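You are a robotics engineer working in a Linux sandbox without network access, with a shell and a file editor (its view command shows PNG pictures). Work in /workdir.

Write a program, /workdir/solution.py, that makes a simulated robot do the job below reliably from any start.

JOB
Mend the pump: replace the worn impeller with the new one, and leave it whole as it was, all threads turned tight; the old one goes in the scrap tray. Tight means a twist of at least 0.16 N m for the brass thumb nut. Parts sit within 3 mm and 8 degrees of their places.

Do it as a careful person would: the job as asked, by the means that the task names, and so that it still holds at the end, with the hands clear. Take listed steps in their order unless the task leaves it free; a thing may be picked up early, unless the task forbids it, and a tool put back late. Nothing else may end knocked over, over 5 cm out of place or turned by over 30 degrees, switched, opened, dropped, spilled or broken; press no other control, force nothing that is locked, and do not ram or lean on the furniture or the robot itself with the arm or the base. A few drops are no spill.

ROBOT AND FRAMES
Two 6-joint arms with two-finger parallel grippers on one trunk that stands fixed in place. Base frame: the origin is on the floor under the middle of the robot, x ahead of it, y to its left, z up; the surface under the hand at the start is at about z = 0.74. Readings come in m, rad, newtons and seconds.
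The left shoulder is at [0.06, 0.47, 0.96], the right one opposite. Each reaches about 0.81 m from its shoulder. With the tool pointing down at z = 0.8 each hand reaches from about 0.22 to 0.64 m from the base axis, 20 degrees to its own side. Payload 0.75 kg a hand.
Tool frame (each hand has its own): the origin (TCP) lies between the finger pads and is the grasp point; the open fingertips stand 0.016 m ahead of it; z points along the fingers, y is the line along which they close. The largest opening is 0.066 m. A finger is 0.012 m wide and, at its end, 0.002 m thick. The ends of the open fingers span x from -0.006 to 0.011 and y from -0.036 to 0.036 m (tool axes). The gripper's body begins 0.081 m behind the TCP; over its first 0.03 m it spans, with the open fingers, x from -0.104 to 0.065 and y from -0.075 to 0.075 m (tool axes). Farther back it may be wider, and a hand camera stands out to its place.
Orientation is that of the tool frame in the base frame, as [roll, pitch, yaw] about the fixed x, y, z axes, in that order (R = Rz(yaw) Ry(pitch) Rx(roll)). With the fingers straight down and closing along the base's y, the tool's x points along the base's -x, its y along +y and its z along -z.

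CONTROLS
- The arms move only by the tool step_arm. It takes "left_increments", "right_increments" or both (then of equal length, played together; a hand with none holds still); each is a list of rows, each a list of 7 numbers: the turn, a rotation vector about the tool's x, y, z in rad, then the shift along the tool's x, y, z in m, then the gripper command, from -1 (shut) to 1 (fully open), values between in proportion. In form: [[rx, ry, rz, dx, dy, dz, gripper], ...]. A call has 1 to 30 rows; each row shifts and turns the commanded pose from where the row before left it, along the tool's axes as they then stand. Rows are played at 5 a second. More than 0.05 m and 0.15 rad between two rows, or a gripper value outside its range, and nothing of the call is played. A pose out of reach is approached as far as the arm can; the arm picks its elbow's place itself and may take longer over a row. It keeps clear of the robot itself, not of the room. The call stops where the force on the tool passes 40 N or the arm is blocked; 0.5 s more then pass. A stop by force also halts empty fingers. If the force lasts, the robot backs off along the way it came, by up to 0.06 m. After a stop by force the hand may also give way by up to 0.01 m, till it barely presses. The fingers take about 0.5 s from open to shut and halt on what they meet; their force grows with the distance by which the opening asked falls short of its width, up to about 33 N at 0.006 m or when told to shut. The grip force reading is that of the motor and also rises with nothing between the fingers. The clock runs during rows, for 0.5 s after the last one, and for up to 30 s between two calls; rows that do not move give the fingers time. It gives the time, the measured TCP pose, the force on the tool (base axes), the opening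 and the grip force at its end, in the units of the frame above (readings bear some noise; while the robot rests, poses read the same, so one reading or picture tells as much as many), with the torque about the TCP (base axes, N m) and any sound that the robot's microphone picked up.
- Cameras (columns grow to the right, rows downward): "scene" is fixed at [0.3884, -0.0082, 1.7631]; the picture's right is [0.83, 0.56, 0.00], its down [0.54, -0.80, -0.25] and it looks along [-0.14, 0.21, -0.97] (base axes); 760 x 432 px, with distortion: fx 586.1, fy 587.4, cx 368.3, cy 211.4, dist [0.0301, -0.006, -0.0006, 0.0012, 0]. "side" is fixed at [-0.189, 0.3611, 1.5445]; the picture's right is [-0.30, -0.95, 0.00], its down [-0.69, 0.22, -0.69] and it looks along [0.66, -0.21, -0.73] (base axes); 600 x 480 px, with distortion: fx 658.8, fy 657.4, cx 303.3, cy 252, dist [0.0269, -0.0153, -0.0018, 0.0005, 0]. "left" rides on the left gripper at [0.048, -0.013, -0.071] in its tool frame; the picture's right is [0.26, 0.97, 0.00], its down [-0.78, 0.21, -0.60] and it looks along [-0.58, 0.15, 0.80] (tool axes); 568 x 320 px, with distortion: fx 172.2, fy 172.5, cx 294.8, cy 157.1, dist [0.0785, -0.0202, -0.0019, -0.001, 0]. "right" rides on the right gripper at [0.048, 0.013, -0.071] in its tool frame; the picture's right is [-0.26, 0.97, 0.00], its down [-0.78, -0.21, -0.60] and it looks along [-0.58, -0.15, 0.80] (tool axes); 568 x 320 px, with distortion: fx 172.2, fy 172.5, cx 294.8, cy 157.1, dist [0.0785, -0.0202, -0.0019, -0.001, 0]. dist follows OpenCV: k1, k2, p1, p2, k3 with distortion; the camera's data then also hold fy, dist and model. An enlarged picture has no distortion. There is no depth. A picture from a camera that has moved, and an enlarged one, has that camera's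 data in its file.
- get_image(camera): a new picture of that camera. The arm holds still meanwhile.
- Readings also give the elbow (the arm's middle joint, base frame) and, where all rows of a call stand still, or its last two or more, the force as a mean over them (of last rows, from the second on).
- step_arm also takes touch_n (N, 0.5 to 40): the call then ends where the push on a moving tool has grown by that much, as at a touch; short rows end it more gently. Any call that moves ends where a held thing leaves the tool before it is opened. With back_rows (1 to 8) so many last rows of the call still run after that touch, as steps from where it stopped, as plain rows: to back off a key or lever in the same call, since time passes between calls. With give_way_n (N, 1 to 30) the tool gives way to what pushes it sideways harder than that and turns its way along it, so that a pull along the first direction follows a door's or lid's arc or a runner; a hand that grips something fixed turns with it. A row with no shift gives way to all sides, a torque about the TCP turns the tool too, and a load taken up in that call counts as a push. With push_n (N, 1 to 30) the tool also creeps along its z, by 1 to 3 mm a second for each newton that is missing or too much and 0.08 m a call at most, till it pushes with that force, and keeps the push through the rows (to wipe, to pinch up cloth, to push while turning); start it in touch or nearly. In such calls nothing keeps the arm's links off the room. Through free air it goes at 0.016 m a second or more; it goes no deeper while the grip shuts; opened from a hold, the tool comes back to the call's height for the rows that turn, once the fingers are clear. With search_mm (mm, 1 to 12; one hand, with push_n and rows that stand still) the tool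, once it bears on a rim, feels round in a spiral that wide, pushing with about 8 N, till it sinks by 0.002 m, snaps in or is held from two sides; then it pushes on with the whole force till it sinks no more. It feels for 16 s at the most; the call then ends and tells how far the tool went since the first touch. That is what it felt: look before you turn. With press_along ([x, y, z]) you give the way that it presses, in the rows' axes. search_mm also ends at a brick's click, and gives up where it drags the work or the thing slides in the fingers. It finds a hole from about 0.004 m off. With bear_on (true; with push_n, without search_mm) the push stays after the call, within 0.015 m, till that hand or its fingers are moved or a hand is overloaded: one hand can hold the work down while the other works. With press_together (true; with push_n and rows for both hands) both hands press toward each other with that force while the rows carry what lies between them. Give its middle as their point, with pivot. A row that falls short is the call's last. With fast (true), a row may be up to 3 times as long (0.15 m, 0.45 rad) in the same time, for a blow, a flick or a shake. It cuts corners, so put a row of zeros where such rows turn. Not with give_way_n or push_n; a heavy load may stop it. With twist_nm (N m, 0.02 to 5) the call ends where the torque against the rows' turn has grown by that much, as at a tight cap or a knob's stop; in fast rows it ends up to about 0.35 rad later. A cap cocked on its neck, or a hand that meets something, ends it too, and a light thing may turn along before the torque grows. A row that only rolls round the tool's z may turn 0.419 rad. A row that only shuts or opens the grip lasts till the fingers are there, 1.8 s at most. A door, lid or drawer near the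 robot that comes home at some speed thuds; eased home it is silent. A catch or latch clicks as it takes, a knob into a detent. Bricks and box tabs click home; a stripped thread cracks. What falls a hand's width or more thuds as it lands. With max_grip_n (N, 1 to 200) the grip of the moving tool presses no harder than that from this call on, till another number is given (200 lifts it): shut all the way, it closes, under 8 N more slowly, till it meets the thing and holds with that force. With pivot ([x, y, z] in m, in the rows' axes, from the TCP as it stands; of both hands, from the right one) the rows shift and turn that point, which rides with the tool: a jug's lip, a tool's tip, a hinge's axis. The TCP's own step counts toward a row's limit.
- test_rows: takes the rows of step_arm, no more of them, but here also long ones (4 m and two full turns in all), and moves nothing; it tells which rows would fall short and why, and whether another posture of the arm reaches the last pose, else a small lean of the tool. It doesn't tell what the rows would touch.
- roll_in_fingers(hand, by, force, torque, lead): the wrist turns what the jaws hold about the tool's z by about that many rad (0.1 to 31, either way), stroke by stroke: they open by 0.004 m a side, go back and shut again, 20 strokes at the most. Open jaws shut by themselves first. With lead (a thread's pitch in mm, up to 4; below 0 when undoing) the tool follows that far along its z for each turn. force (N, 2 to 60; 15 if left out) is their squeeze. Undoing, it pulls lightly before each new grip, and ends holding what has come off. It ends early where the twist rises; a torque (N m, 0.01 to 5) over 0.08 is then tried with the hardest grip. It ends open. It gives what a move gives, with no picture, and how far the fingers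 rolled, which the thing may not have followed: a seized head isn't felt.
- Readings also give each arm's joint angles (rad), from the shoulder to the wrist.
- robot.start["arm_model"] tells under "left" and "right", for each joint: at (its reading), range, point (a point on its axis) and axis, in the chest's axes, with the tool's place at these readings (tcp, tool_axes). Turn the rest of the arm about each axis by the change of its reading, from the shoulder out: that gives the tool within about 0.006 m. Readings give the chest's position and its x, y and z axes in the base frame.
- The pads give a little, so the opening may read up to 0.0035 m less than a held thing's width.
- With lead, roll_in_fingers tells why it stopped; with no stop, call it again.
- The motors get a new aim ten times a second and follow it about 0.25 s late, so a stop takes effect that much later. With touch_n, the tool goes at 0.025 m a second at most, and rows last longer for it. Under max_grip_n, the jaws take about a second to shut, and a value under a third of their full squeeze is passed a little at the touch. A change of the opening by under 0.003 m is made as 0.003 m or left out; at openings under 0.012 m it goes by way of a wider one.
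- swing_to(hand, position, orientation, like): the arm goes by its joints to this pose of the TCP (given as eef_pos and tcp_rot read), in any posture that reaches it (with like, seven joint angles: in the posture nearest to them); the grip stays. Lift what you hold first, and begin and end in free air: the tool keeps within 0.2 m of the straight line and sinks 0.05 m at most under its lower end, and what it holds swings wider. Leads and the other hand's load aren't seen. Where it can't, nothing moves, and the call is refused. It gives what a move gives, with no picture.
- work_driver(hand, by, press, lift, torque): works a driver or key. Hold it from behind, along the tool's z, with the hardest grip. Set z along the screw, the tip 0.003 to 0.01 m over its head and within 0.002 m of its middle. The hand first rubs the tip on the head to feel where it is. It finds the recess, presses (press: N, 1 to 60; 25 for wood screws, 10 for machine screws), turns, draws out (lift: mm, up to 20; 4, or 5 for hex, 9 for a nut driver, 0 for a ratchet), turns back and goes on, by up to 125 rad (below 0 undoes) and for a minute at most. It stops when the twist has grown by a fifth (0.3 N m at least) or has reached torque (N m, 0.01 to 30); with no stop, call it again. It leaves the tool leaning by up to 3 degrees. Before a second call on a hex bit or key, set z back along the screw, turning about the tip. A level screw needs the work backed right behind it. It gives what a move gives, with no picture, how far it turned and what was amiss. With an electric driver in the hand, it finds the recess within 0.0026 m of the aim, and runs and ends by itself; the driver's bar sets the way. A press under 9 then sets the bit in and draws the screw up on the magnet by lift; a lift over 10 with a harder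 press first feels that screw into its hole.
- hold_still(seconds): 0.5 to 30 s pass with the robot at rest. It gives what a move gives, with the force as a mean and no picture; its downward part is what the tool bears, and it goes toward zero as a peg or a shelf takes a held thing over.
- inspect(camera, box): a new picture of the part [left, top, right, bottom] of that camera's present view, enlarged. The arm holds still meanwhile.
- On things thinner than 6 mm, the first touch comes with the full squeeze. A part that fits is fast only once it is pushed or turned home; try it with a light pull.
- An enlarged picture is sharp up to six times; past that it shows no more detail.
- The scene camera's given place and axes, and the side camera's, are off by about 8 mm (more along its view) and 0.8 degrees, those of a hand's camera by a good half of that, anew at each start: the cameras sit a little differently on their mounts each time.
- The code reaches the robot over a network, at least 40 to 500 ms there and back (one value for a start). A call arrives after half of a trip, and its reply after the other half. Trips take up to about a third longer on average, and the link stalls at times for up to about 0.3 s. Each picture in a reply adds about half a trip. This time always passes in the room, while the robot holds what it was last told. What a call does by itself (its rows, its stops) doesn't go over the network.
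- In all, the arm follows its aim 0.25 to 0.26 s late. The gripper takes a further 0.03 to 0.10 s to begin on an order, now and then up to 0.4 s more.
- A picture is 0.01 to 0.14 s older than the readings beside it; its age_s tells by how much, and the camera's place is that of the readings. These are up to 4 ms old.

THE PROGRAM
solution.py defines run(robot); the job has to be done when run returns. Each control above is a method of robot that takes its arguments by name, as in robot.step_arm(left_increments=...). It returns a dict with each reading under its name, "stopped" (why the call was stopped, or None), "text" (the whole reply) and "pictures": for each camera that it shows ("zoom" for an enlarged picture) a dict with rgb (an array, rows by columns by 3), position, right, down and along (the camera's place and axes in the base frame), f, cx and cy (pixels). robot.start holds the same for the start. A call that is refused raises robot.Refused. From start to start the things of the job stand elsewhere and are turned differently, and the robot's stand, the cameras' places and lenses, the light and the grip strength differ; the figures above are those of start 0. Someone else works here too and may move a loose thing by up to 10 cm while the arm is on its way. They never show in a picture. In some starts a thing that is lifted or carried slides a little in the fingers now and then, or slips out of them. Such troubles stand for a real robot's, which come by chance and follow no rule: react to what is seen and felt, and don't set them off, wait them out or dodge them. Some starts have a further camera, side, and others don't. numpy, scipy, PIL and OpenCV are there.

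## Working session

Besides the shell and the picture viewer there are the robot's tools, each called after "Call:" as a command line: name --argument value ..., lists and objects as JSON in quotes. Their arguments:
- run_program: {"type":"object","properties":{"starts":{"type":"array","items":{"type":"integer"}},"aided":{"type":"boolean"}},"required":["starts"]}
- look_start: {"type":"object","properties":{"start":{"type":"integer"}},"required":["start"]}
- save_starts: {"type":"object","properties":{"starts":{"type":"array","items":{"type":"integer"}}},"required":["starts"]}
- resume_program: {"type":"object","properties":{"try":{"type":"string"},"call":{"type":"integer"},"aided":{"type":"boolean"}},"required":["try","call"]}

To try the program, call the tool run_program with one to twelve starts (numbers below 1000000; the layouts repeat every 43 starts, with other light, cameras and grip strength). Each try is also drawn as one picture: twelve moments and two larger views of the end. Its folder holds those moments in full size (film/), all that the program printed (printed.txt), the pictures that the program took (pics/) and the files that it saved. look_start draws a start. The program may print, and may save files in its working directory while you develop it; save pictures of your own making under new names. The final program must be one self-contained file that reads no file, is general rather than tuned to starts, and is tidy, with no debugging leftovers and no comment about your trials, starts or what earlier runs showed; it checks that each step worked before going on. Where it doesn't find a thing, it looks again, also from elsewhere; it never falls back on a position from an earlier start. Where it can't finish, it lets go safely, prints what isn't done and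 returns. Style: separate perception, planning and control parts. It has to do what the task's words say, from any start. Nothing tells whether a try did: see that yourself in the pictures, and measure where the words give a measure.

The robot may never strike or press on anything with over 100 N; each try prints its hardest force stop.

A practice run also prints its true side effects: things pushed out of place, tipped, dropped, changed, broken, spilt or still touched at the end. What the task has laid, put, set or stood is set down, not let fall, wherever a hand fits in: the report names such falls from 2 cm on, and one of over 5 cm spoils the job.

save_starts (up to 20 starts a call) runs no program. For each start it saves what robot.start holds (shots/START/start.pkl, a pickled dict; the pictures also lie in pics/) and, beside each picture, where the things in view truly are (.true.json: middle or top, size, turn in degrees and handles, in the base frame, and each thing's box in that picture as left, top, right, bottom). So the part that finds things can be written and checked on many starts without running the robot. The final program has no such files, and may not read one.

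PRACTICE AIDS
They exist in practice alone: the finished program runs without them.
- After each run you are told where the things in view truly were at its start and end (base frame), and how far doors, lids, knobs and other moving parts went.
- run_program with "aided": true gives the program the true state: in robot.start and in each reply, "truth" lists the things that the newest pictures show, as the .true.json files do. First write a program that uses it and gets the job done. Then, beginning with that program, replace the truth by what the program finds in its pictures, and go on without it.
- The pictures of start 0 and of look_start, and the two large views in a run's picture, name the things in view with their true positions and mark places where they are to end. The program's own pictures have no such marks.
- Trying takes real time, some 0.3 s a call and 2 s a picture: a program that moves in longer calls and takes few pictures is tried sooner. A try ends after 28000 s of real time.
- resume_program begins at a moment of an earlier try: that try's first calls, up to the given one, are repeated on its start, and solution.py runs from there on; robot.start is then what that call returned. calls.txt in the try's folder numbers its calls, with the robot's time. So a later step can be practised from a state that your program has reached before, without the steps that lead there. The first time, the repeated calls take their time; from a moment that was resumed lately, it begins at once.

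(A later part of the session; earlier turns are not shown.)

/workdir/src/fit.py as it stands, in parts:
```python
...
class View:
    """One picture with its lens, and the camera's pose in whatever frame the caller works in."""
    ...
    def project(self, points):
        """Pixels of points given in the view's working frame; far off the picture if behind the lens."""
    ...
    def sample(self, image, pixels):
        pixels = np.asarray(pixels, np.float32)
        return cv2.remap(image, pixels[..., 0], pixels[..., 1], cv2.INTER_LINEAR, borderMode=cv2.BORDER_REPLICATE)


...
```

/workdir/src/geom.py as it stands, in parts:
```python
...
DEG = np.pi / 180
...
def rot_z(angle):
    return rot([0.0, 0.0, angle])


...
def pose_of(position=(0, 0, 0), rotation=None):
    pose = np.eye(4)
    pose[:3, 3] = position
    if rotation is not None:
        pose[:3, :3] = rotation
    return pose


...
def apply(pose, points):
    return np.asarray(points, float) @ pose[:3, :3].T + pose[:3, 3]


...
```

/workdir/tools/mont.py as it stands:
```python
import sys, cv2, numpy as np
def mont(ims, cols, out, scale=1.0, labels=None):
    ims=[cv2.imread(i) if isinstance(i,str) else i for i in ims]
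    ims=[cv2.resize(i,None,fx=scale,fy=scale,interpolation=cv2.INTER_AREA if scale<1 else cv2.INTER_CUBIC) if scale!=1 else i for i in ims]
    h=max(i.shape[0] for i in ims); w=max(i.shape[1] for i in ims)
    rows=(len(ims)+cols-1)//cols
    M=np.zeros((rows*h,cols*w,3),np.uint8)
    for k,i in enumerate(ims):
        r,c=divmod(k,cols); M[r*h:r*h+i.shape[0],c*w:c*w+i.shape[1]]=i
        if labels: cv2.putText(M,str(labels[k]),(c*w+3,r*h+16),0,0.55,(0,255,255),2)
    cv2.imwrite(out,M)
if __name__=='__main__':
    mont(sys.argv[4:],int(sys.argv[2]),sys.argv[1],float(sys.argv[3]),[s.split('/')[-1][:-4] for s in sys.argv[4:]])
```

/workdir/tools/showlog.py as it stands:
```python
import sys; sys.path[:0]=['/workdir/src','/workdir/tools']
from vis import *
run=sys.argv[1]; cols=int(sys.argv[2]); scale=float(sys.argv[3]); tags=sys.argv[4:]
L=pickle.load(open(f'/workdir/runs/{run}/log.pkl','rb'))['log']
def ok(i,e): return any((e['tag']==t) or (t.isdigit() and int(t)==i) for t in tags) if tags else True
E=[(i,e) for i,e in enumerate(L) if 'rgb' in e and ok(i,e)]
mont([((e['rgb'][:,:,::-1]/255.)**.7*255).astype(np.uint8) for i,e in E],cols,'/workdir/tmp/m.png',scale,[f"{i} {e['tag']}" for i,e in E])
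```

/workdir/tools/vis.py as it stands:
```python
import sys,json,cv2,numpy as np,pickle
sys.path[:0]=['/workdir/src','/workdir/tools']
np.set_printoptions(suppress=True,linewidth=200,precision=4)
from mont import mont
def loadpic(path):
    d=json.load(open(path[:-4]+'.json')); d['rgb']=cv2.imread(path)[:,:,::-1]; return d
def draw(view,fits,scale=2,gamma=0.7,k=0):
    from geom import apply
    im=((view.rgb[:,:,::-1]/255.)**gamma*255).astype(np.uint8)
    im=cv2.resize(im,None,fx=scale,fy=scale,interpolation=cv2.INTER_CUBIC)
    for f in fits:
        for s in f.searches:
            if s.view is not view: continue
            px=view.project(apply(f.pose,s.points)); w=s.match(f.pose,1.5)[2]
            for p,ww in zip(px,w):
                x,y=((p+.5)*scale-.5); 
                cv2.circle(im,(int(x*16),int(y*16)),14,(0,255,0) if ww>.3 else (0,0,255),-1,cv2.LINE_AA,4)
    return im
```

Call:
resume_program --try "015_start7" --call 356 --aided true

```text
start 7: the program ran to its end; ended at 951 s after 67 calls; force stops 0; side effects: none; picture: runs/016_start7/film.png
truly, at the start (base frame, m): new impeller middle [0.43, 0.262, 0.754], turned -102.0 degrees; black pump cover middle [0.374, 0.1, 0.872], turned -90.0 degrees; brass thumb nut middle [0.431, 0.1, 0.868], turned -90.0 degrees; brass thumb nut middle [0.357, 0.147, 0.868], turned -90.0 degrees; brass thumb nut middle [0.357, 0.053, 0.868], turned -90.0 degrees; worn impeller middle [0.379, 0.1, 0.861], turned -90.0 degrees; pump scrap top [0.389, -0.2, 0.744], turned -90.0 degrees; scrap tray middle [0.389, -0.2, 0.757], turned -90.0 degrees
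truly, at the end (base frame, m): new impeller middle [0.43, 0.262, 0.754], turned -102.0 degrees; black pump cover middle [0.398, 0.414, 0.768], turned -49.0 degrees; brass thumb nut middle [0.269, 0.277, 0.756], turned 160.0 degrees; brass thumb nut middle [0.271, 0.339, 0.756], turned 171.0 degrees; brass thumb nut middle [0.271, 0.397, 0.756], turned -176.0 degrees; worn impeller middle [0.522, 0.399, 0.754], turned -99.0 degrees; pump scrap top [0.389, -0.2, 0.744], turned -90.0 degrees; spa pump leaflet middle [0.664, 0.044, 0.873], turned -87.0 degrees; scrap tray middle [0.389, -0.2, 0.757], turned -90.0 degrees
```

```bash
cd /workdir && ls runs; R=$(ls runs | tail -1); cat runs/$R/log.txt | cut -c1-130;  python tools/showlog.py $R 4 .8 oldgrip oldinhand side shaft new
```

```text
004_start9
005_start7
006_start7
007_start20
007_start7
008_start7
009_start7
010_start7
011_start7
012_start7
013_start7
014_start14
014_start7
015_start7
016_start7
old t 850.3 pos [382.6 100.  879.5] lead [ -1. -18.  -4.   1.  -1.  -1.] spin 0.869 F [4.1, -5.9, 0.2] T [0.26, 0.23, 0.01] w 0.01
lift t 852.1 pos [382.7  99.9 890.4] lead [ -0. -39.  -7.   0.   1.   2.] spin 0.866 F [0.7, -0.1, -8.2] T [-0.26, -0.29, 0.01] w 
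   truth [('new impel', [0.43, 0.262, 0.754], -102.0, 0), ('black pum', [0.398, 0.414, 0.768], -49.0, 0), ('brass thu', [0.269, 0.
lift t 854.0 pos [383.2  99.9 902.7] lead [  1. -37. -11.  -0.   6.   2.] spin 0.866 F [0.7, -0.7, -7.3] T [-0.24, -0.23, -0.1] w 
   truth [('new impel', [0.43, 0.262, 0.754], -102.0, 0), ('black pum', [0.398, 0.414, 0.768], -49.0, 0), ('brass thu', [0.269, 0.
lift t 855.9 pos [382.5 100.4 915.3] lead [ -0. -36. -12.   1.   6.   1.] spin 0.867 F [0.3, -0.5, -7.8] T [-0.19, -0.26, 0.02] w 
   truth [('new impel', [0.43, 0.262, 0.754], -102.0, 0), ('black pum', [0.398, 0.414, 0.768], -49.0, 0), ('brass thu', [0.269, 0.
above 772.4 t 872.9 pos [523.8 399.9 778.9] lead [  6. -37.   5.  -3.  -6.   2.] spin 0.020 F [15.1, -2.4, -5.6] T [0.02, 0.28, 0.
down t 874.1 pos [522.6 398.8 774.5] lead [ 2.  2.  2.  5. -4. -5.] spin 0.021 F [2.6, 0.5, 5.2] T [0.02, 0.31, 0.06] w 0.0175 ff 
down t 875.4 pos [523.2 399.8 774.3] lead [ -2.   6. -12.   3.  -3.   1.] spin 0.012 F [-12.0, 0.9, 5.4] T [0.17, 0.34, 0.03] w 0.
down t 876.7 pos [524.6 400.2 773.7] lead [  3.  11. -12.   2.  -3.  -1.] spin 0.021 F [-12.0, 3.1, 8.6] T [0.0, 0.5, 0.07] w 0.01
down t 877.9 pos [524.9 400.3 773.4] lead [-1. 19.  4. -0. -6.  2.] spin 0.014 F [2.4, -1.3, 15.4] T [0.14, 0.54, 0.08] w 0.0175 f
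   truth [('new impel', [0.43, 0.262, 0.754], -102.0, 0), ('black pum', [0.398, 0.414, 0.768], -49.0, 0), ('brass thu', [0.269, 0.
```

View /workdir/tmp/m.png

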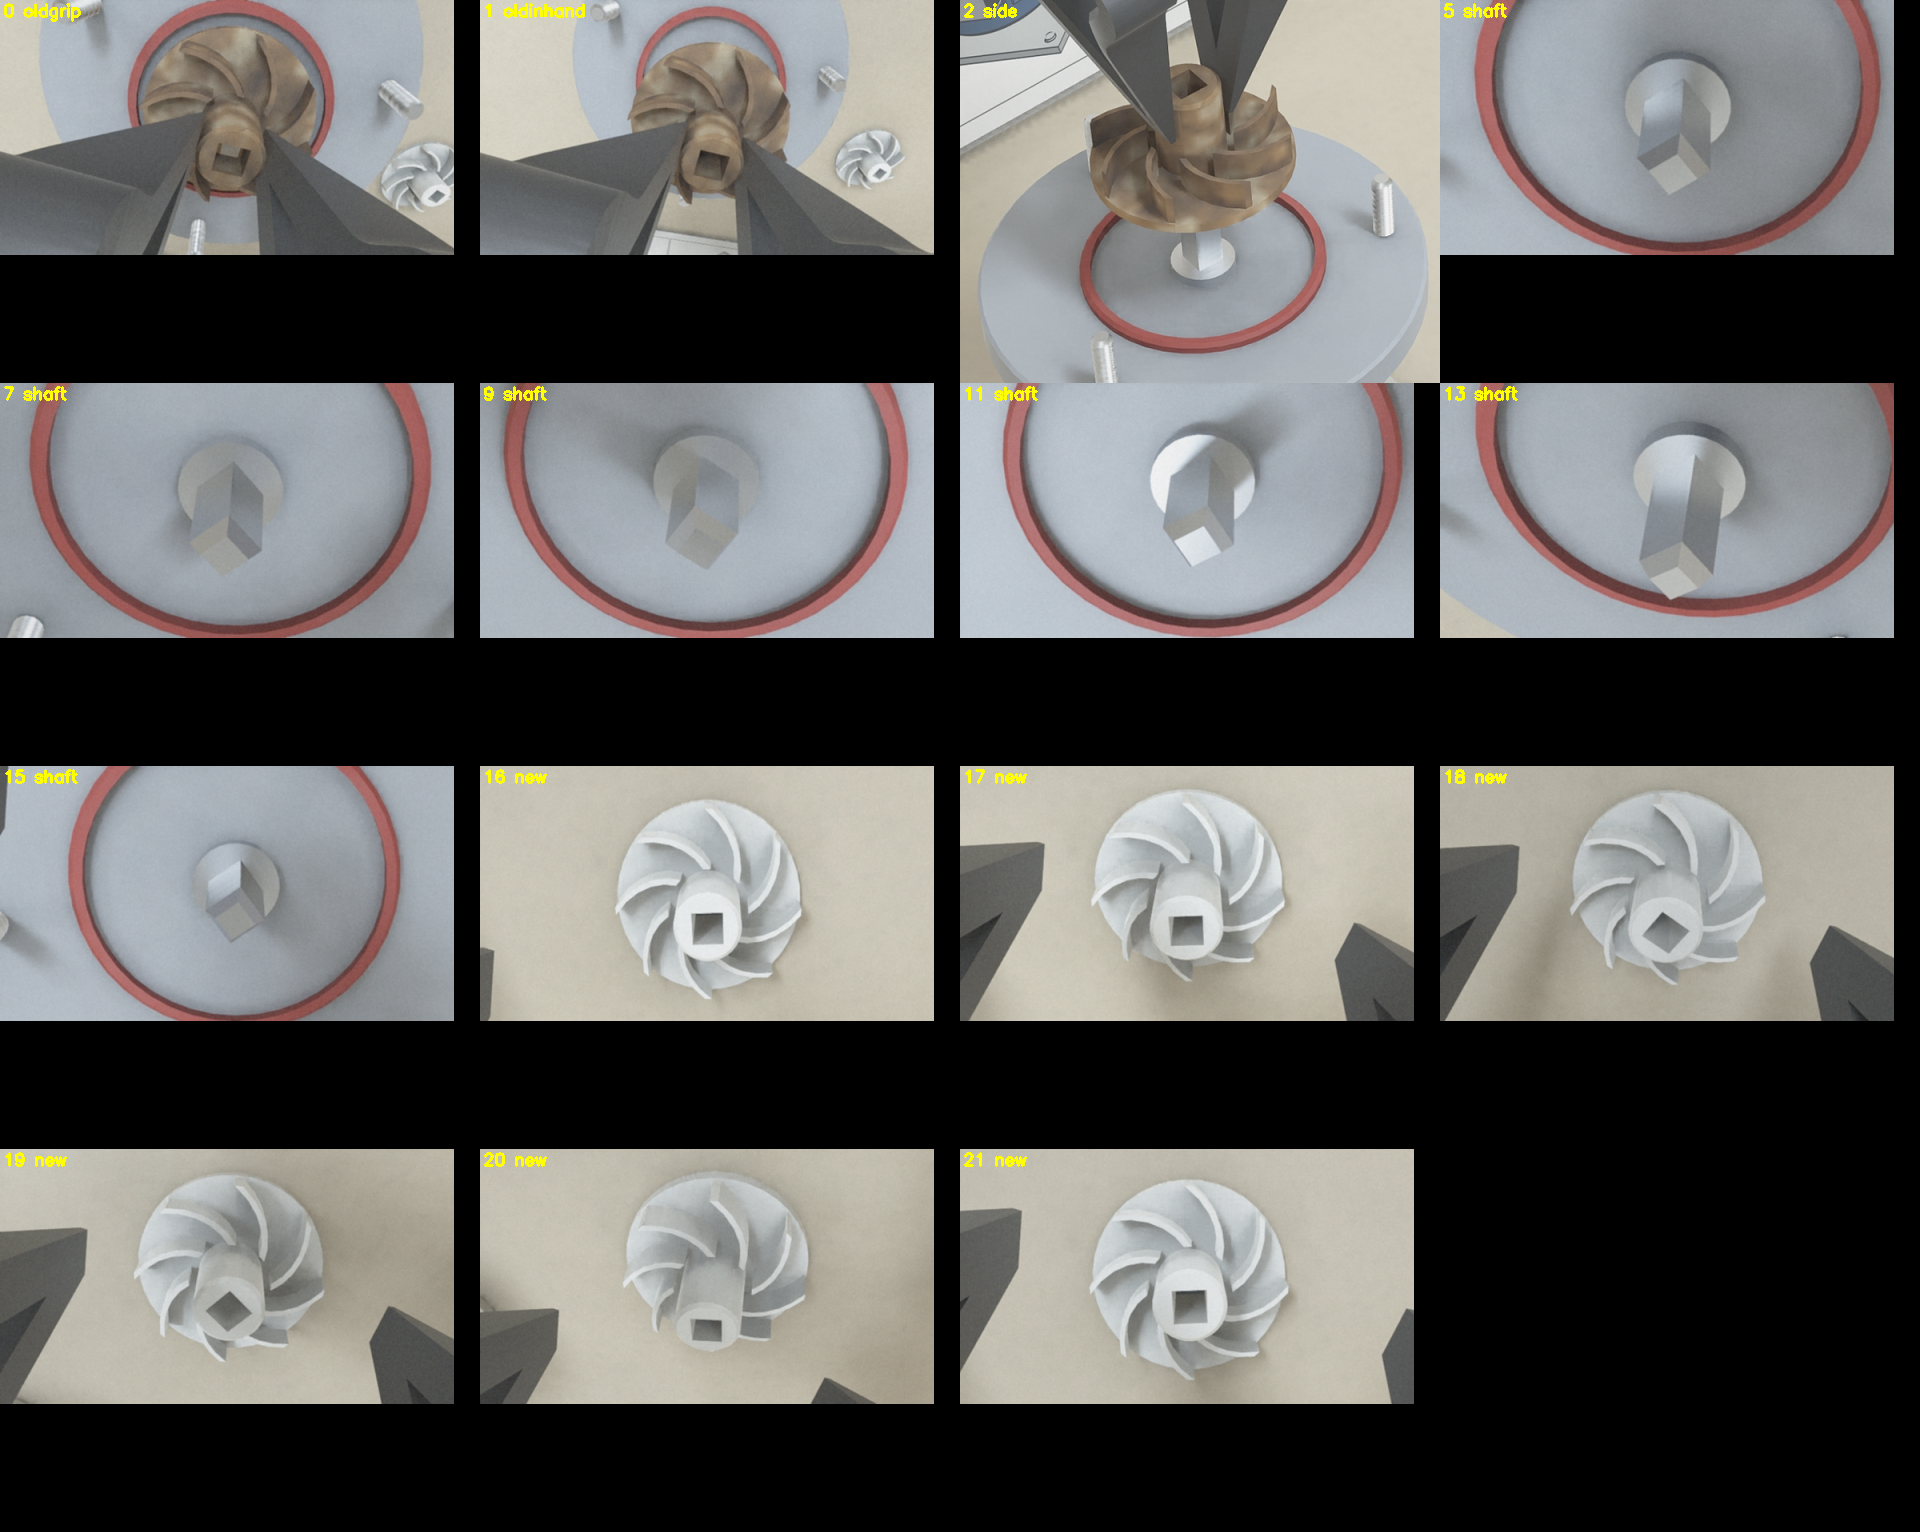

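```bash
cd /workdir && cat tools/bundle.py; cat >> tools/vis.py <<'E'
def logview(e):
    from fit import View
    from geom import pose_of
    G=e['given']; v=View(dict(rgb=e['rgb'],f=e['focal'][0],fy=e['focal'][1],cx=e['centre'][0]+.5,cy=e['centre'][1]+.5,dist=e['dist'],position=G[:3,3],right=G[:3,0],down=G[:3,1],along=G[:3,2]),e['pose']); v.joints=e['joints']; return v
def loadlog(run): return pickle.load(open(f'/workdir/runs/{run}/log.pkl','rb'))
def rectify(v,pose,z,half,res):
    from geom import apply
    g=np.arange(-half,half,res); X,Y=np.meshgrid(g,-g); P=apply(pose,np.stack([X,Y,0*X+z],-1)); im=v.sample(v.rgb[:,:,::-1].copy(),v.project(P))
    for t in np.arange(-int(half/.005),int(half/.005)+1)*.005:
        k=int(round((t+half)/res)); 
        if k<len(g): im[k,::6]=(255,0,0) if t else (0,0,255); im[::6,k]=(255,0,0) if t else (0,0,255)
    return im
E
python - <<'E'
import sys; sys.path[:0]=['/workdir/src','/workdir/tools']
from vis import *
from find import *
L=loadlog('016_start7')['log']
P=pose_of([.43,.262,.74],rot_z(-12*DEG))
ims=[rectify(logview(L[i]),P,z,.031,.00014) for z in (.003,.012,.028) for i in (17,18,20,21)]
mont(ims,4,'tmp/m.png')
E
```

```text
from vis import *
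from fit import *
def bundle(groups,make,dims,free,iters=6,sigma=1.0,doubt=[.02]*3+[.1]*3,reach0=5,verbose=True):
    """groups: list of dict(views=[(view,arg)], pose, others). make(dims,arg)->Shape. dims in mm. One pose per group."""
    dims=dict(dims)
    for it in range(iters):
        spread=max(1.0,reach0/2/1.5**it)
        n=len(free); H=np.eye(n)/3.0**2; b=np.zeros(n); back=[]; cache={}
        def shapes(arg):
            if arg not in cache: cache[arg]=[make(dims,arg)]+[make({**dims,k:dims[k]+1e-4},arg) for k in free]
            return cache[arg]
        rms=[];sup=[]
        for g in groups:
            Hp=np.diag(1/np.array(g.get('doubt',doubt))**2); bp=Hp@twist_between(g['pose'],g.get('prior',g['pose'])); Hpd=np.zeros((6,n))
            for v,arg in g['views']:
                SS=shapes(arg); s=EdgeSearch(v,SS[0],g['pose'],g.get('others',()),2*spread+2)
                if not len(s.points): continue
                eye=apply(inverse(g['pose']),v.pose[:3,3]); miss,w,hit=s.match(g['pose'],spread); Jp=s.jacobian(g['pose'])
                Jd=[]
                for S in SS[1:]:
                    P=S.edges_from(eye)[0]
                    Jd.append(np.sum((v.project(apply(g['pose'],P[s.kept]))-s.pixels)*s.normals,1)/1e-4 if len(P)==len(s.kept) else np.zeros(len(miss)))
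                Jd=np.array(Jd).T.reshape(len(miss),n); w=w/sigma**2
                Hp+=(Jp.T*w)@Jp; bp+=(Jp.T*w)@miss; Hpd+=(Jp.T*w)@Jd; H+=(Jd.T*w)@Jd; b+=(Jd.T*w)@miss
                rms.append(np.sqrt((w*miss**2).sum()/w.sum())); sup.append(hit.mean())
            Hi=np.linalg.inv(Hp); H-=Hpd.T@Hi@Hpd; b-=Hpd.T@Hi@bp; back.append((Hi,bp,Hpd))
        d=np.linalg.solve(H,b)*1.3
        for g,(Hi,bp,Hpd) in zip(groups,back): g['pose']=nudged(g['pose'],Hi@(bp*1.3-Hpd@d))
        for k,x in zip(free,d): dims[k]+=x
    sd=np.sqrt(np.diag(np.linalg.inv(H)))
    if verbose: print('rms',round(np.mean(rms),3),'support',round(np.mean(sup),3),', '.join(f'{k}={dims[k]:.2f}({s:.2f})' for k,s in zip(free,sd)))
    return dims
```

View /workdir/tmp/m.png

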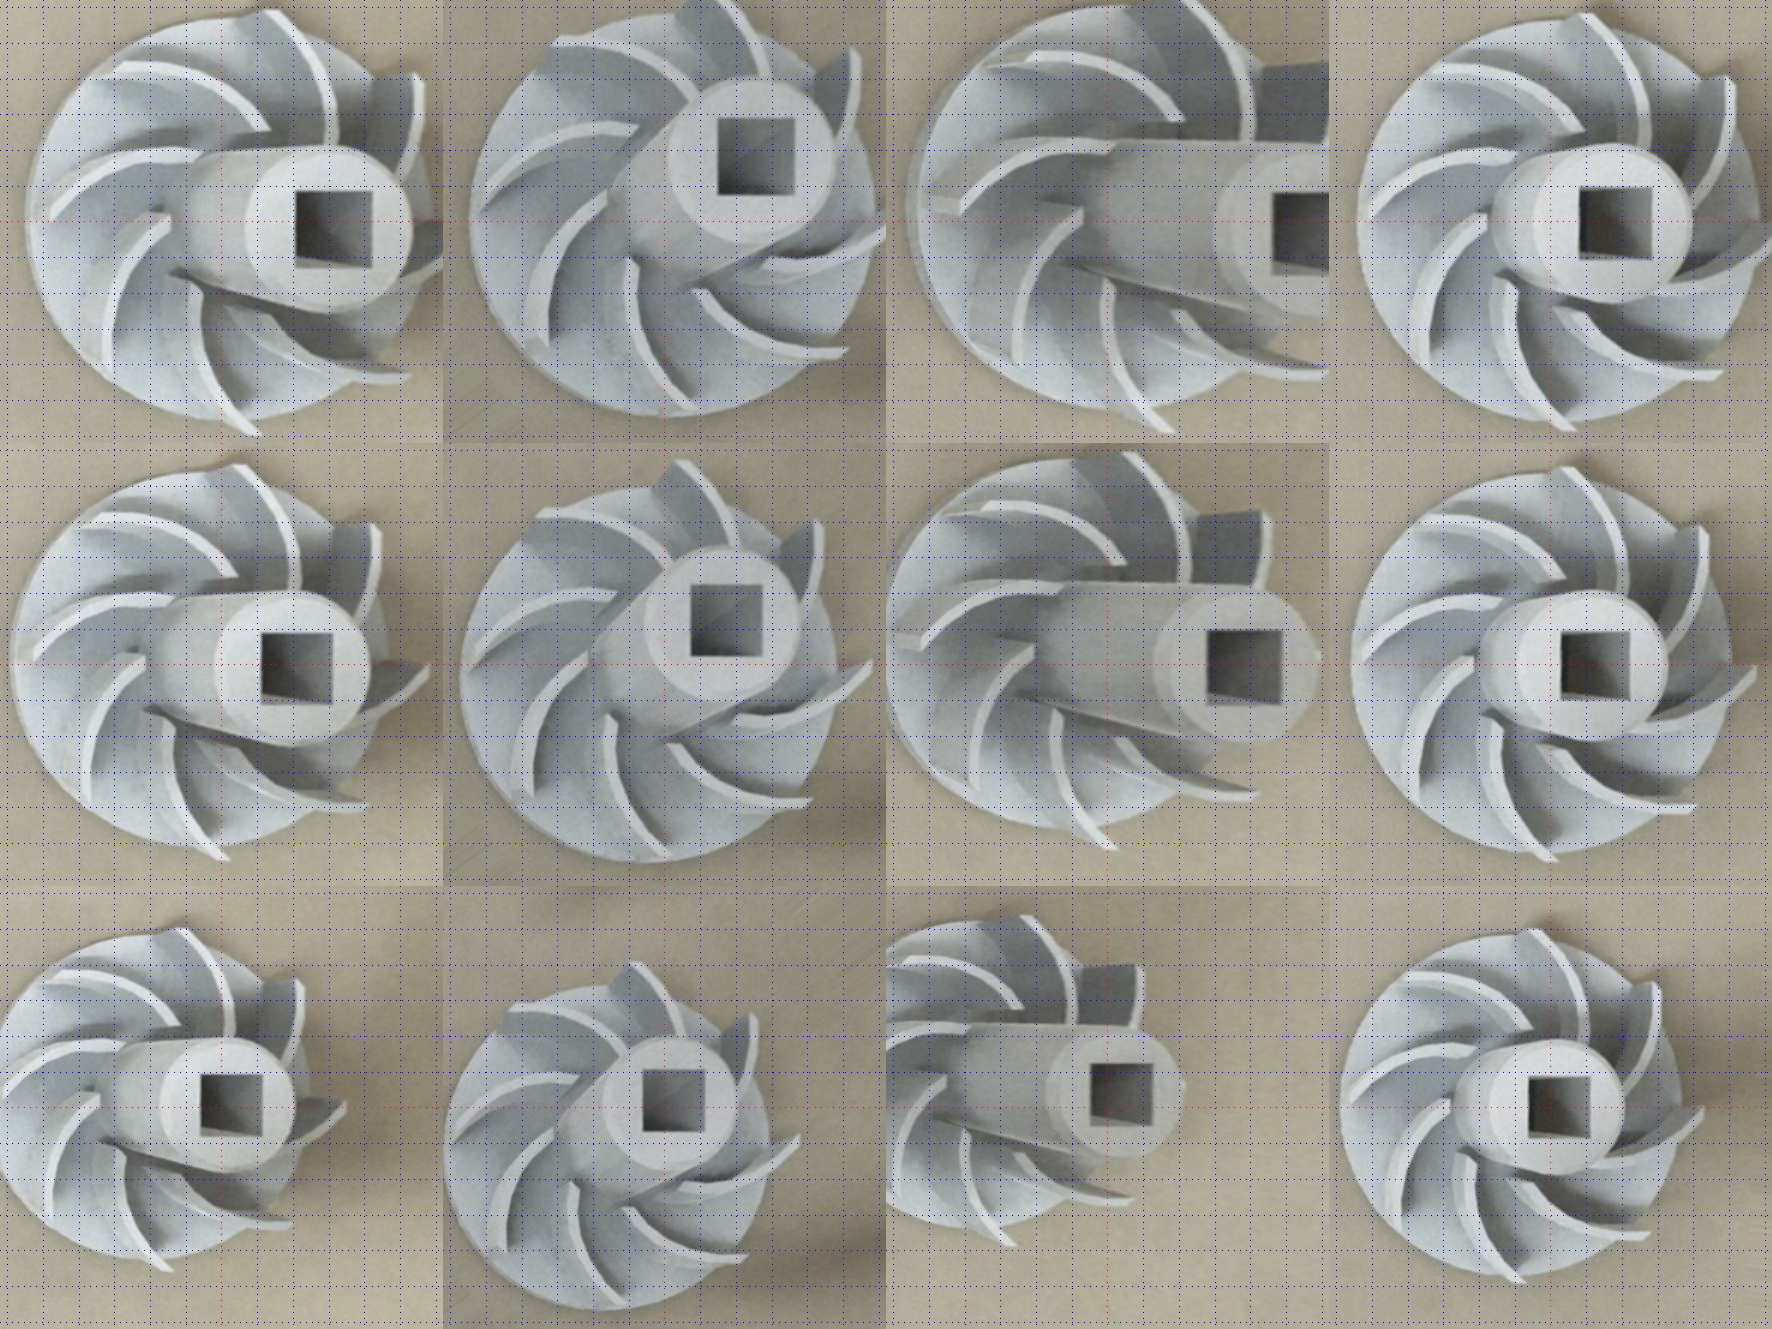

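```bash
cd /workdir && ls . src tools tmp runs && wc -l src/*.py tools/*.py
```

```text
.:
pics
runs
shots
solution.py
src
start0
tmp
tools

runs:
004_start9
005_start7
006_start7
007_start20
007_start7
008_start7
009_start7
010_start7
011_start7
012_start7
013_start7
014_start14
014_start7
015_start7
016_start7

src:
arm.py
find.py
fit.py
geom.py
kin.py
parts.py

tmp:
a.png
b.png
e1.py
e2.py
e3.py
e4.py
e5.py
e6.py
e7.py
e8.py
g1.py
g2.py
g3.py
g4.py
g5.py
g6.py
g7.py
he.pkl
he_007_start20.pkl
he_007_start7.pkl
m.png
poses1.pkl
poses2.pkl
poses3.pkl
poses4.pkl
state.py

tools:
build.py
bundle.py
explib.py
kin.py
mkexp.sh
mont.py
plot.py
resume.py
showlog.py
truth.py
vis.py
  142 src/arm.py
   75 src/find.py
  231 src/fit.py
   79 src/geom.py
   98 src/kin.py
   82 src/parts.py
    8 tools/build.py
   32 tools/bundle.py
  116 tools/explib.py
   25 tools/kin.py
   13 tools/mont.py
   10 tools/plot.py
    7 tools/resume.py
    7 tools/showlog.py
   12 tools/truth.py
   30 tools/vis.py
  967 total
```

```bash
cd /workdir && cat src/geom.py src/fit.py
```

```text
import cv2
import numpy as np
from scipy.optimize import least_squares
from scipy.spatial import ConvexHull
from scipy.spatial.transform import Rotation

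# ---------------------------------------------------------------------------
# Geometry. A pose is a 4 x 4 matrix, a twist is [shift, rotation vector].
# ---------------------------------------------------------------------------

MM = 1e-3
DEG = np.pi / 180
UP = np.array([0.0, 0.0, 1.0])


def rot(vector):
    return cv2.Rodrigues(np.asarray(vector, float))[0]


def rot_z(angle):
    return rot([0.0, 0.0, angle])


def rot_vector(matrix):
    return Rotation.from_matrix(matrix).as_rotvec()


def pose_of(position=(0, 0, 0), rotation=None):
    pose = np.eye(4)
    pose[:3, 3] = position
    if rotation is not None:
        pose[:3, :3] = rotation
    return pose


def inverse(pose):
    return pose_of(-pose[:3, :3].T @ pose[:3, 3], pose[:3, :3].T)


def apply(pose, points):
    return np.asarray(points, float) @ pose[:3, :3].T + pose[:3, 3]


def shifted(pose, shift):
    """The pose moved along the axes of its parent frame."""
    return pose_of(shift) @ pose


def nudged(pose, twist):
    """The pose moved by a twist about its own origin, along its parent's axes."""
    return pose_of(pose[:3, 3] + twist[:3], rot(twist[3:]) @ pose[:3, :3])


def twist_between(start, end):
    return np.r_[end[:3, 3] - start[:3, 3], rot_vector(end[:3, :3] @ start[:3, :3].T)]


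def yaw_of(pose):
    return np.arctan2(pose[1, 0] - pose[0, 1], pose[0, 0] + pose[1, 1])


def tilt_of(pose):
    return np.arccos(np.clip(pose[2, 2], -1, 1))


def wrap(angle, period=2 * np.pi):
    return (angle + period / 2) % period - period / 2


def polar(radius, angle, height=0.0):
    return np.array([radius * np.cos(angle), radius * np.sin(angle), height])


def length(vector):
    return float(np.linalg.norm(vector))


def unit(vectors):
    return vectors / (np.linalg.norm(vectors, axis=-1, keepdims=True) + 1e-12)
from geom import *

# ---------------------------------------------------------------------------
# Perception: fitting the edges of a known shape to pictures
# ---------------------------------------------------------------------------


class Shape:
    """A rigid thing: the edges that show in a picture and the solids that hide them."""

    STEP = 1.0 * MM

    def __init__(self):
        self.points = np.zeros((0, 3))
        self.tangents = np.zeros((0, 3))
        self.tags = np.zeros(0, object)
        self.rods = []
        self.solids = []

    def curve(self, points, tangents, tag=""):
        self.points = np.vstack([self.points, points])
        self.tangents = np.vstack([self.tangents, unit(np.asarray(tangents))])
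        self.tags = np.r_[self.tags, [tag] * len(points)]

    def ring(self, radius, height, centre=(0, 0), tag=""):
        angles = np.linspace(0, 2 * np.pi, max(24, int(2 * np.pi * radius / self.STEP)), endpoint=False)
        c, s = np.cos(angles), np.sin(angles)
        self.curve(np.c_[centre[0] + radius * c, centre[1] + radius * s, height + 0 * c], np.c_[-s, c, 0 * c], tag)

    def line(self, start, end, tag=""):
        start, end = np.asarray(start, float), np.asarray(end, float)
        count = max(6, int(length(end - start) / self.STEP))
        share = (np.arange(count)[:, None] + 1) / (count + 1)
        self.curve(start + share * (end - start), np.tile(end - start, (count, 1)), tag)

    def polygon(self, corners, tag=""):
        for start, end in zip(corners, np.roll(corners, -1, axis=0)):
            self.line(start, end, tag)

    def rod(self, start, end, radius, tag=""):
        """A cylinder's two outlines, which depend on where it is seen from."""
        self.rods.append((np.asarray(start, float), np.asarray(end, float), radius, tag))

    def solid(self, corners):
        planes = ConvexHull(np.asarray(corners, float)).equations
        self.solids.append(np.unique(planes.round(7), axis=0))

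    def drum(self, profile, centre=(0, 0)):
        """A convex solid of revolution, given as (radius, height) pairs."""
        angles = np.linspace(0, 2 * np.pi, 24, endpoint=False)
        self.solid([polar(r, a, h) + [centre[0], centre[1], 0] for r, h in profile for a in angles])

    def block(self, low, high):
        self.solid([[x, y, z] for x in (low[0], high[0]) for y in (low[1], high[1]) for z in (low[2], high[2])])

    def joined(self, other, pose=np.eye(4), edges=True):
        """A new shape: this one with another standing at a pose in its frame."""
        both = Shape()
        both.points, both.tangents, both.tags, both.rods = self.points, self.tangents, self.tags, list(self.rods)
        both.solids = self.solids + [planes @ inverse(pose) for planes in other.solids]
        if edges:
            both.points = np.vstack([self.points, apply(pose, other.points)])
            both.tangents = np.vstack([self.tangents, other.tangents @ pose[:3, :3].T])
            both.tags = np.r_[self.tags, other.tags]
            both.rods += [(apply(pose, a), apply(pose, b), r, tag) for a, b, r, tag in other.rods]
        return both

    def edges_from(self, eye):
        """Points, tangents and tags of all edges as seen from a point, hidden or not."""
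        outlines = Shape()
        for start, end, radius, tag in self.rods:
            axis = unit(end - start)
            across = (eye - start) - ((eye - start) @ axis) * axis
            if length(across) > 1.5 * radius:
                cosine = radius / length(across)
                for side in (-1, 1):
                    out = cosine * unit(across) + side * np.sqrt(1 - cosine ** 2) * np.cross(axis, unit(across))
                    outlines.line(start + radius * out, end + radius * out, tag)
        return (np.vstack([self.points, outlines.points]), np.vstack([self.tangents, outlines.tangents]),
                np.r_[self.tags, outlines.tags])

    def hides(self, eye, points, margin=-0.15 * MM):
        """Which of the points are hidden from the eye by the solids, grown by a margin."""
        hidden = np.zeros(len(points), bool)
        for planes in self.solids:
            outside = planes[:, :3] @ eye + planes[:, 3] - margin
            slope = (points - eye) @ planes[:, :3].T
            share = -outside / np.where(np.abs(slope) < 1e-12, 1e-12, slope)
            enter = np.where(slope < 0, share, 0).max(axis=1)
            leave = np.where(slope >= 0, share, 1).min(axis=1)
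            hidden |= enter < np.minimum(leave, 1)
        return hidden


class View:
    """One picture with its lens, and the camera's pose in whatever frame the caller works in."""

    def __init__(self, picture, pose=None):
        self.rgb = np.ascontiguousarray(picture["rgb"], np.uint8)
        self.height, self.width = self.rgb.shape[:2]
        self.focal = np.array([picture["f"], picture.get("fy", picture["f"])])
        self.centre = np.array([picture["cx"], picture["cy"]]) - 0.5
        self.dist = np.asarray(picture.get("dist", np.zeros(5)), float)
        axes = np.column_stack([picture["right"], picture["down"], picture["along"]])
        self.given_pose = pose_of(picture["position"], Rotation.from_matrix(axes).as_matrix())
        self.pose = self.given_pose if pose is None else pose
        self.lab = cv2.cvtColor(self.rgb.astype(np.float32) / 255, cv2.COLOR_RGB2Lab)
        self.smooth = cv2.GaussianBlur(self.lab, (0, 0), 0.8)

    def project(self, points):
        """Pixels of points given in the view's working frame; far off the picture if behind the lens."""
        local = apply(inverse(self.pose), points)
        flat = local[..., :2] / np.maximum(local[..., 2:], 1e-4)
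        if self.dist.any():
            k1, k2, p1, p2 = self.dist[:4]
            x, y = flat[..., 0], flat[..., 1]
            r2 = np.minimum(x * x + y * y, 3.5)
            gain = 1 + k1 * r2 + k2 * r2 * r2
            flat = np.stack([x * gain + 2 * p1 * x * y + p2 * (r2 + 2 * x * x),
                             y * gain + p1 * (r2 + 2 * y * y) + 2 * p2 * x * y], axis=-1)
        return flat * self.focal + self.centre

    def rays(self, pixels):
        flat = (np.asarray(pixels, float).reshape(-1, 2) - self.centre) / self.focal
        if self.dist.any():
            flat = cv2.undistortPoints(flat[:, None], np.eye(3), self.dist)[:, 0]
        return unit(np.c_[flat, np.ones(len(flat))]) @ self.pose[:3, :3].T

    def on_level(self, pixels, height):
        """Where the rays through these pixels meet a horizontal plane."""
        rays, eye = self.rays(pixels), self.pose[:3, 3]
        return eye + rays * ((height - eye[2]) / np.minimum(rays[:, 2], -1e-6))[:, None]

    def inside(self, pixels, border=0):
        return np.all((pixels >= border) & (pixels <= [self.width - 1 - border, self.height - 1 - border]), axis=-1)

    def sample(self, image, pixels):
        pixels = np.asarray(pixels, np.float32)
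        return cv2.remap(image, pixels[..., 0], pixels[..., 1], cv2.INTER_LINEAR, borderMode=cv2.BORDER_REPLICATE)


class EdgeSearch:
    """The visible edge points of a shape in one view, each with the picture's edges found across it."""

    CANDIDATES = 4

    def __init__(self, view, shape, pose, others, reach):
        self.view = view
        eye = apply(inverse(pose), view.pose[:3, 3])
        points, tangents, tags = shape.edges_from(eye)
        pixels = view.project(apply(pose, points))
        keep = view.inside(pixels, 3)
        keep[keep] = ~shape.hides(eye, points[keep])
        for other, other_pose, margin in others:
            into = inverse(other_pose)
            keep[keep] = ~other.hides(apply(into, view.pose[:3, 3]), apply(into @ pose, points[keep]), margin)
        self.kept = keep
        self.points, self.tags, self.pixels = points[keep], tags[keep], pixels[keep]
        along = unit(view.project(apply(pose, self.points + 1e-4 * tangents[keep])) - self.pixels)
        self.normals = along[:, ::-1] * [-1, 1]
        self.offsets = self.strengths = np.zeros((0, self.CANDIDATES))
        if len(self.points):
            self.find_edges(along, int(np.ceil(reach)) + 2)

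    def find_edges(self, along, reach):
        steps = np.arange(-reach, reach + 1.0)
        lines = self.pixels[:, None] + steps[None, :, None] * self.normals[:, None]
        profile = np.mean([self.view.sample(self.view.smooth, lines + side * along[:, None])
                           for side in (-1.5, 0, 1.5)], axis=0)
        slope = np.linalg.norm(profile[:, 2:] - profile[:, :-2], axis=2) / 2
        slope /= 0.5 + np.minimum(profile[:, 1:-1, 0], 60) / 100
        before, middle, after = slope[:, :-2], slope[:, 1:-1], slope[:, 2:]
        peaks = np.where((middle >= before) & (middle > after), middle, 0)
        fine = steps[2:-2] + 0.5 * (before - after) / np.minimum(before - 2 * middle + after, -1e-6)
        best = np.argsort(-peaks, axis=1)[:, :self.CANDIDATES]
        peaks = np.take_along_axis(peaks, best, axis=1)
        self.offsets = np.take_along_axis(fine, best, axis=1)
        self.strengths = peaks ** 4 / (peaks ** 4 + 0.9 ** 4) * (0.6 + 0.4 * peaks / (peaks + 3))

    def travel(self, pose):
        """How far each point lies across its edge at this pose, in pixels from where the search was made."""
        return np.sum((self.view.project(apply(pose, self.points)) - self.pixels) * self.normals, axis=1)

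    def match(self, pose, spread):
        """For each point the miss to the edges near it and how much that counts."""
        misses = self.offsets - self.travel(pose)[:, None]
        weights = self.strengths * np.exp(-0.5 * np.minimum((misses / spread) ** 2, 50))
        total = weights.sum(axis=1)
        return (weights * misses).sum(axis=1) / (total + 1e-9), total / (total + 0.15), weights.max(axis=1)

    def jacobian(self, pose):
        here = self.travel(pose)
        return np.column_stack([(self.travel(nudged(pose, 1e-6 * step)) - here) / 1e-6 for step in np.eye(6)])


class Fit:
    """A shape's pose as found in pictures; support is the share of its visible edges that were seen."""

    def __init__(self, pose, information, searches):
        self.pose, self.information, self.searches = pose, information, searches
        self.hits = np.concatenate([s.match(pose, 1.5)[2] for s in searches])
        self.tags = np.concatenate([s.tags for s in searches])
        self.count = len(self.hits)
        self.support = float(self.hits.sum() / max(self.count, 1))

    def support_of(self, *tags):
        hits = self.hits[np.isin(self.tags, tags)]
        return float(hits.mean()) if len(hits) > 5 else np.nan


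def fit_shape(views, shape, guess, doubt, others=(), reach=12.0, prior=None):
    """Pull a shape (or one for each view) onto the views' edges. doubt: the guess's standard error as a twist."""
    shapes = shape if isinstance(shape, list) else [shape] * len(views)
    prior = guess if prior is None else prior
    stiffness = np.diag(1 / np.asarray(doubt, float) ** 2)
    pose, information = guess, stiffness
    spread = max(reach / 2, 1.0)
    while True:
        searches = [EdgeSearch(view, seen, pose, others, 2 * spread + 2) for view, seen in zip(views, shapes)]
        jacobians = [search.jacobian(pose) for search in searches]
        for _ in range(6):
            information, pull = stiffness.copy(), stiffness @ twist_between(pose, prior)
            for search, jacobian in zip(searches, jacobians):
                miss, weight, _ = search.match(pose, spread)
                weighted = jacobian.T * (weight / (4 * spread ** 2))
                information += weighted @ jacobian
                pull += weighted @ miss
            pose = nudged(pose, np.linalg.solve(information, pull))
        if spread <= 1.0:
            return Fit(pose, information, searches)
        spread = max(spread / 1.7, 1.0)
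```

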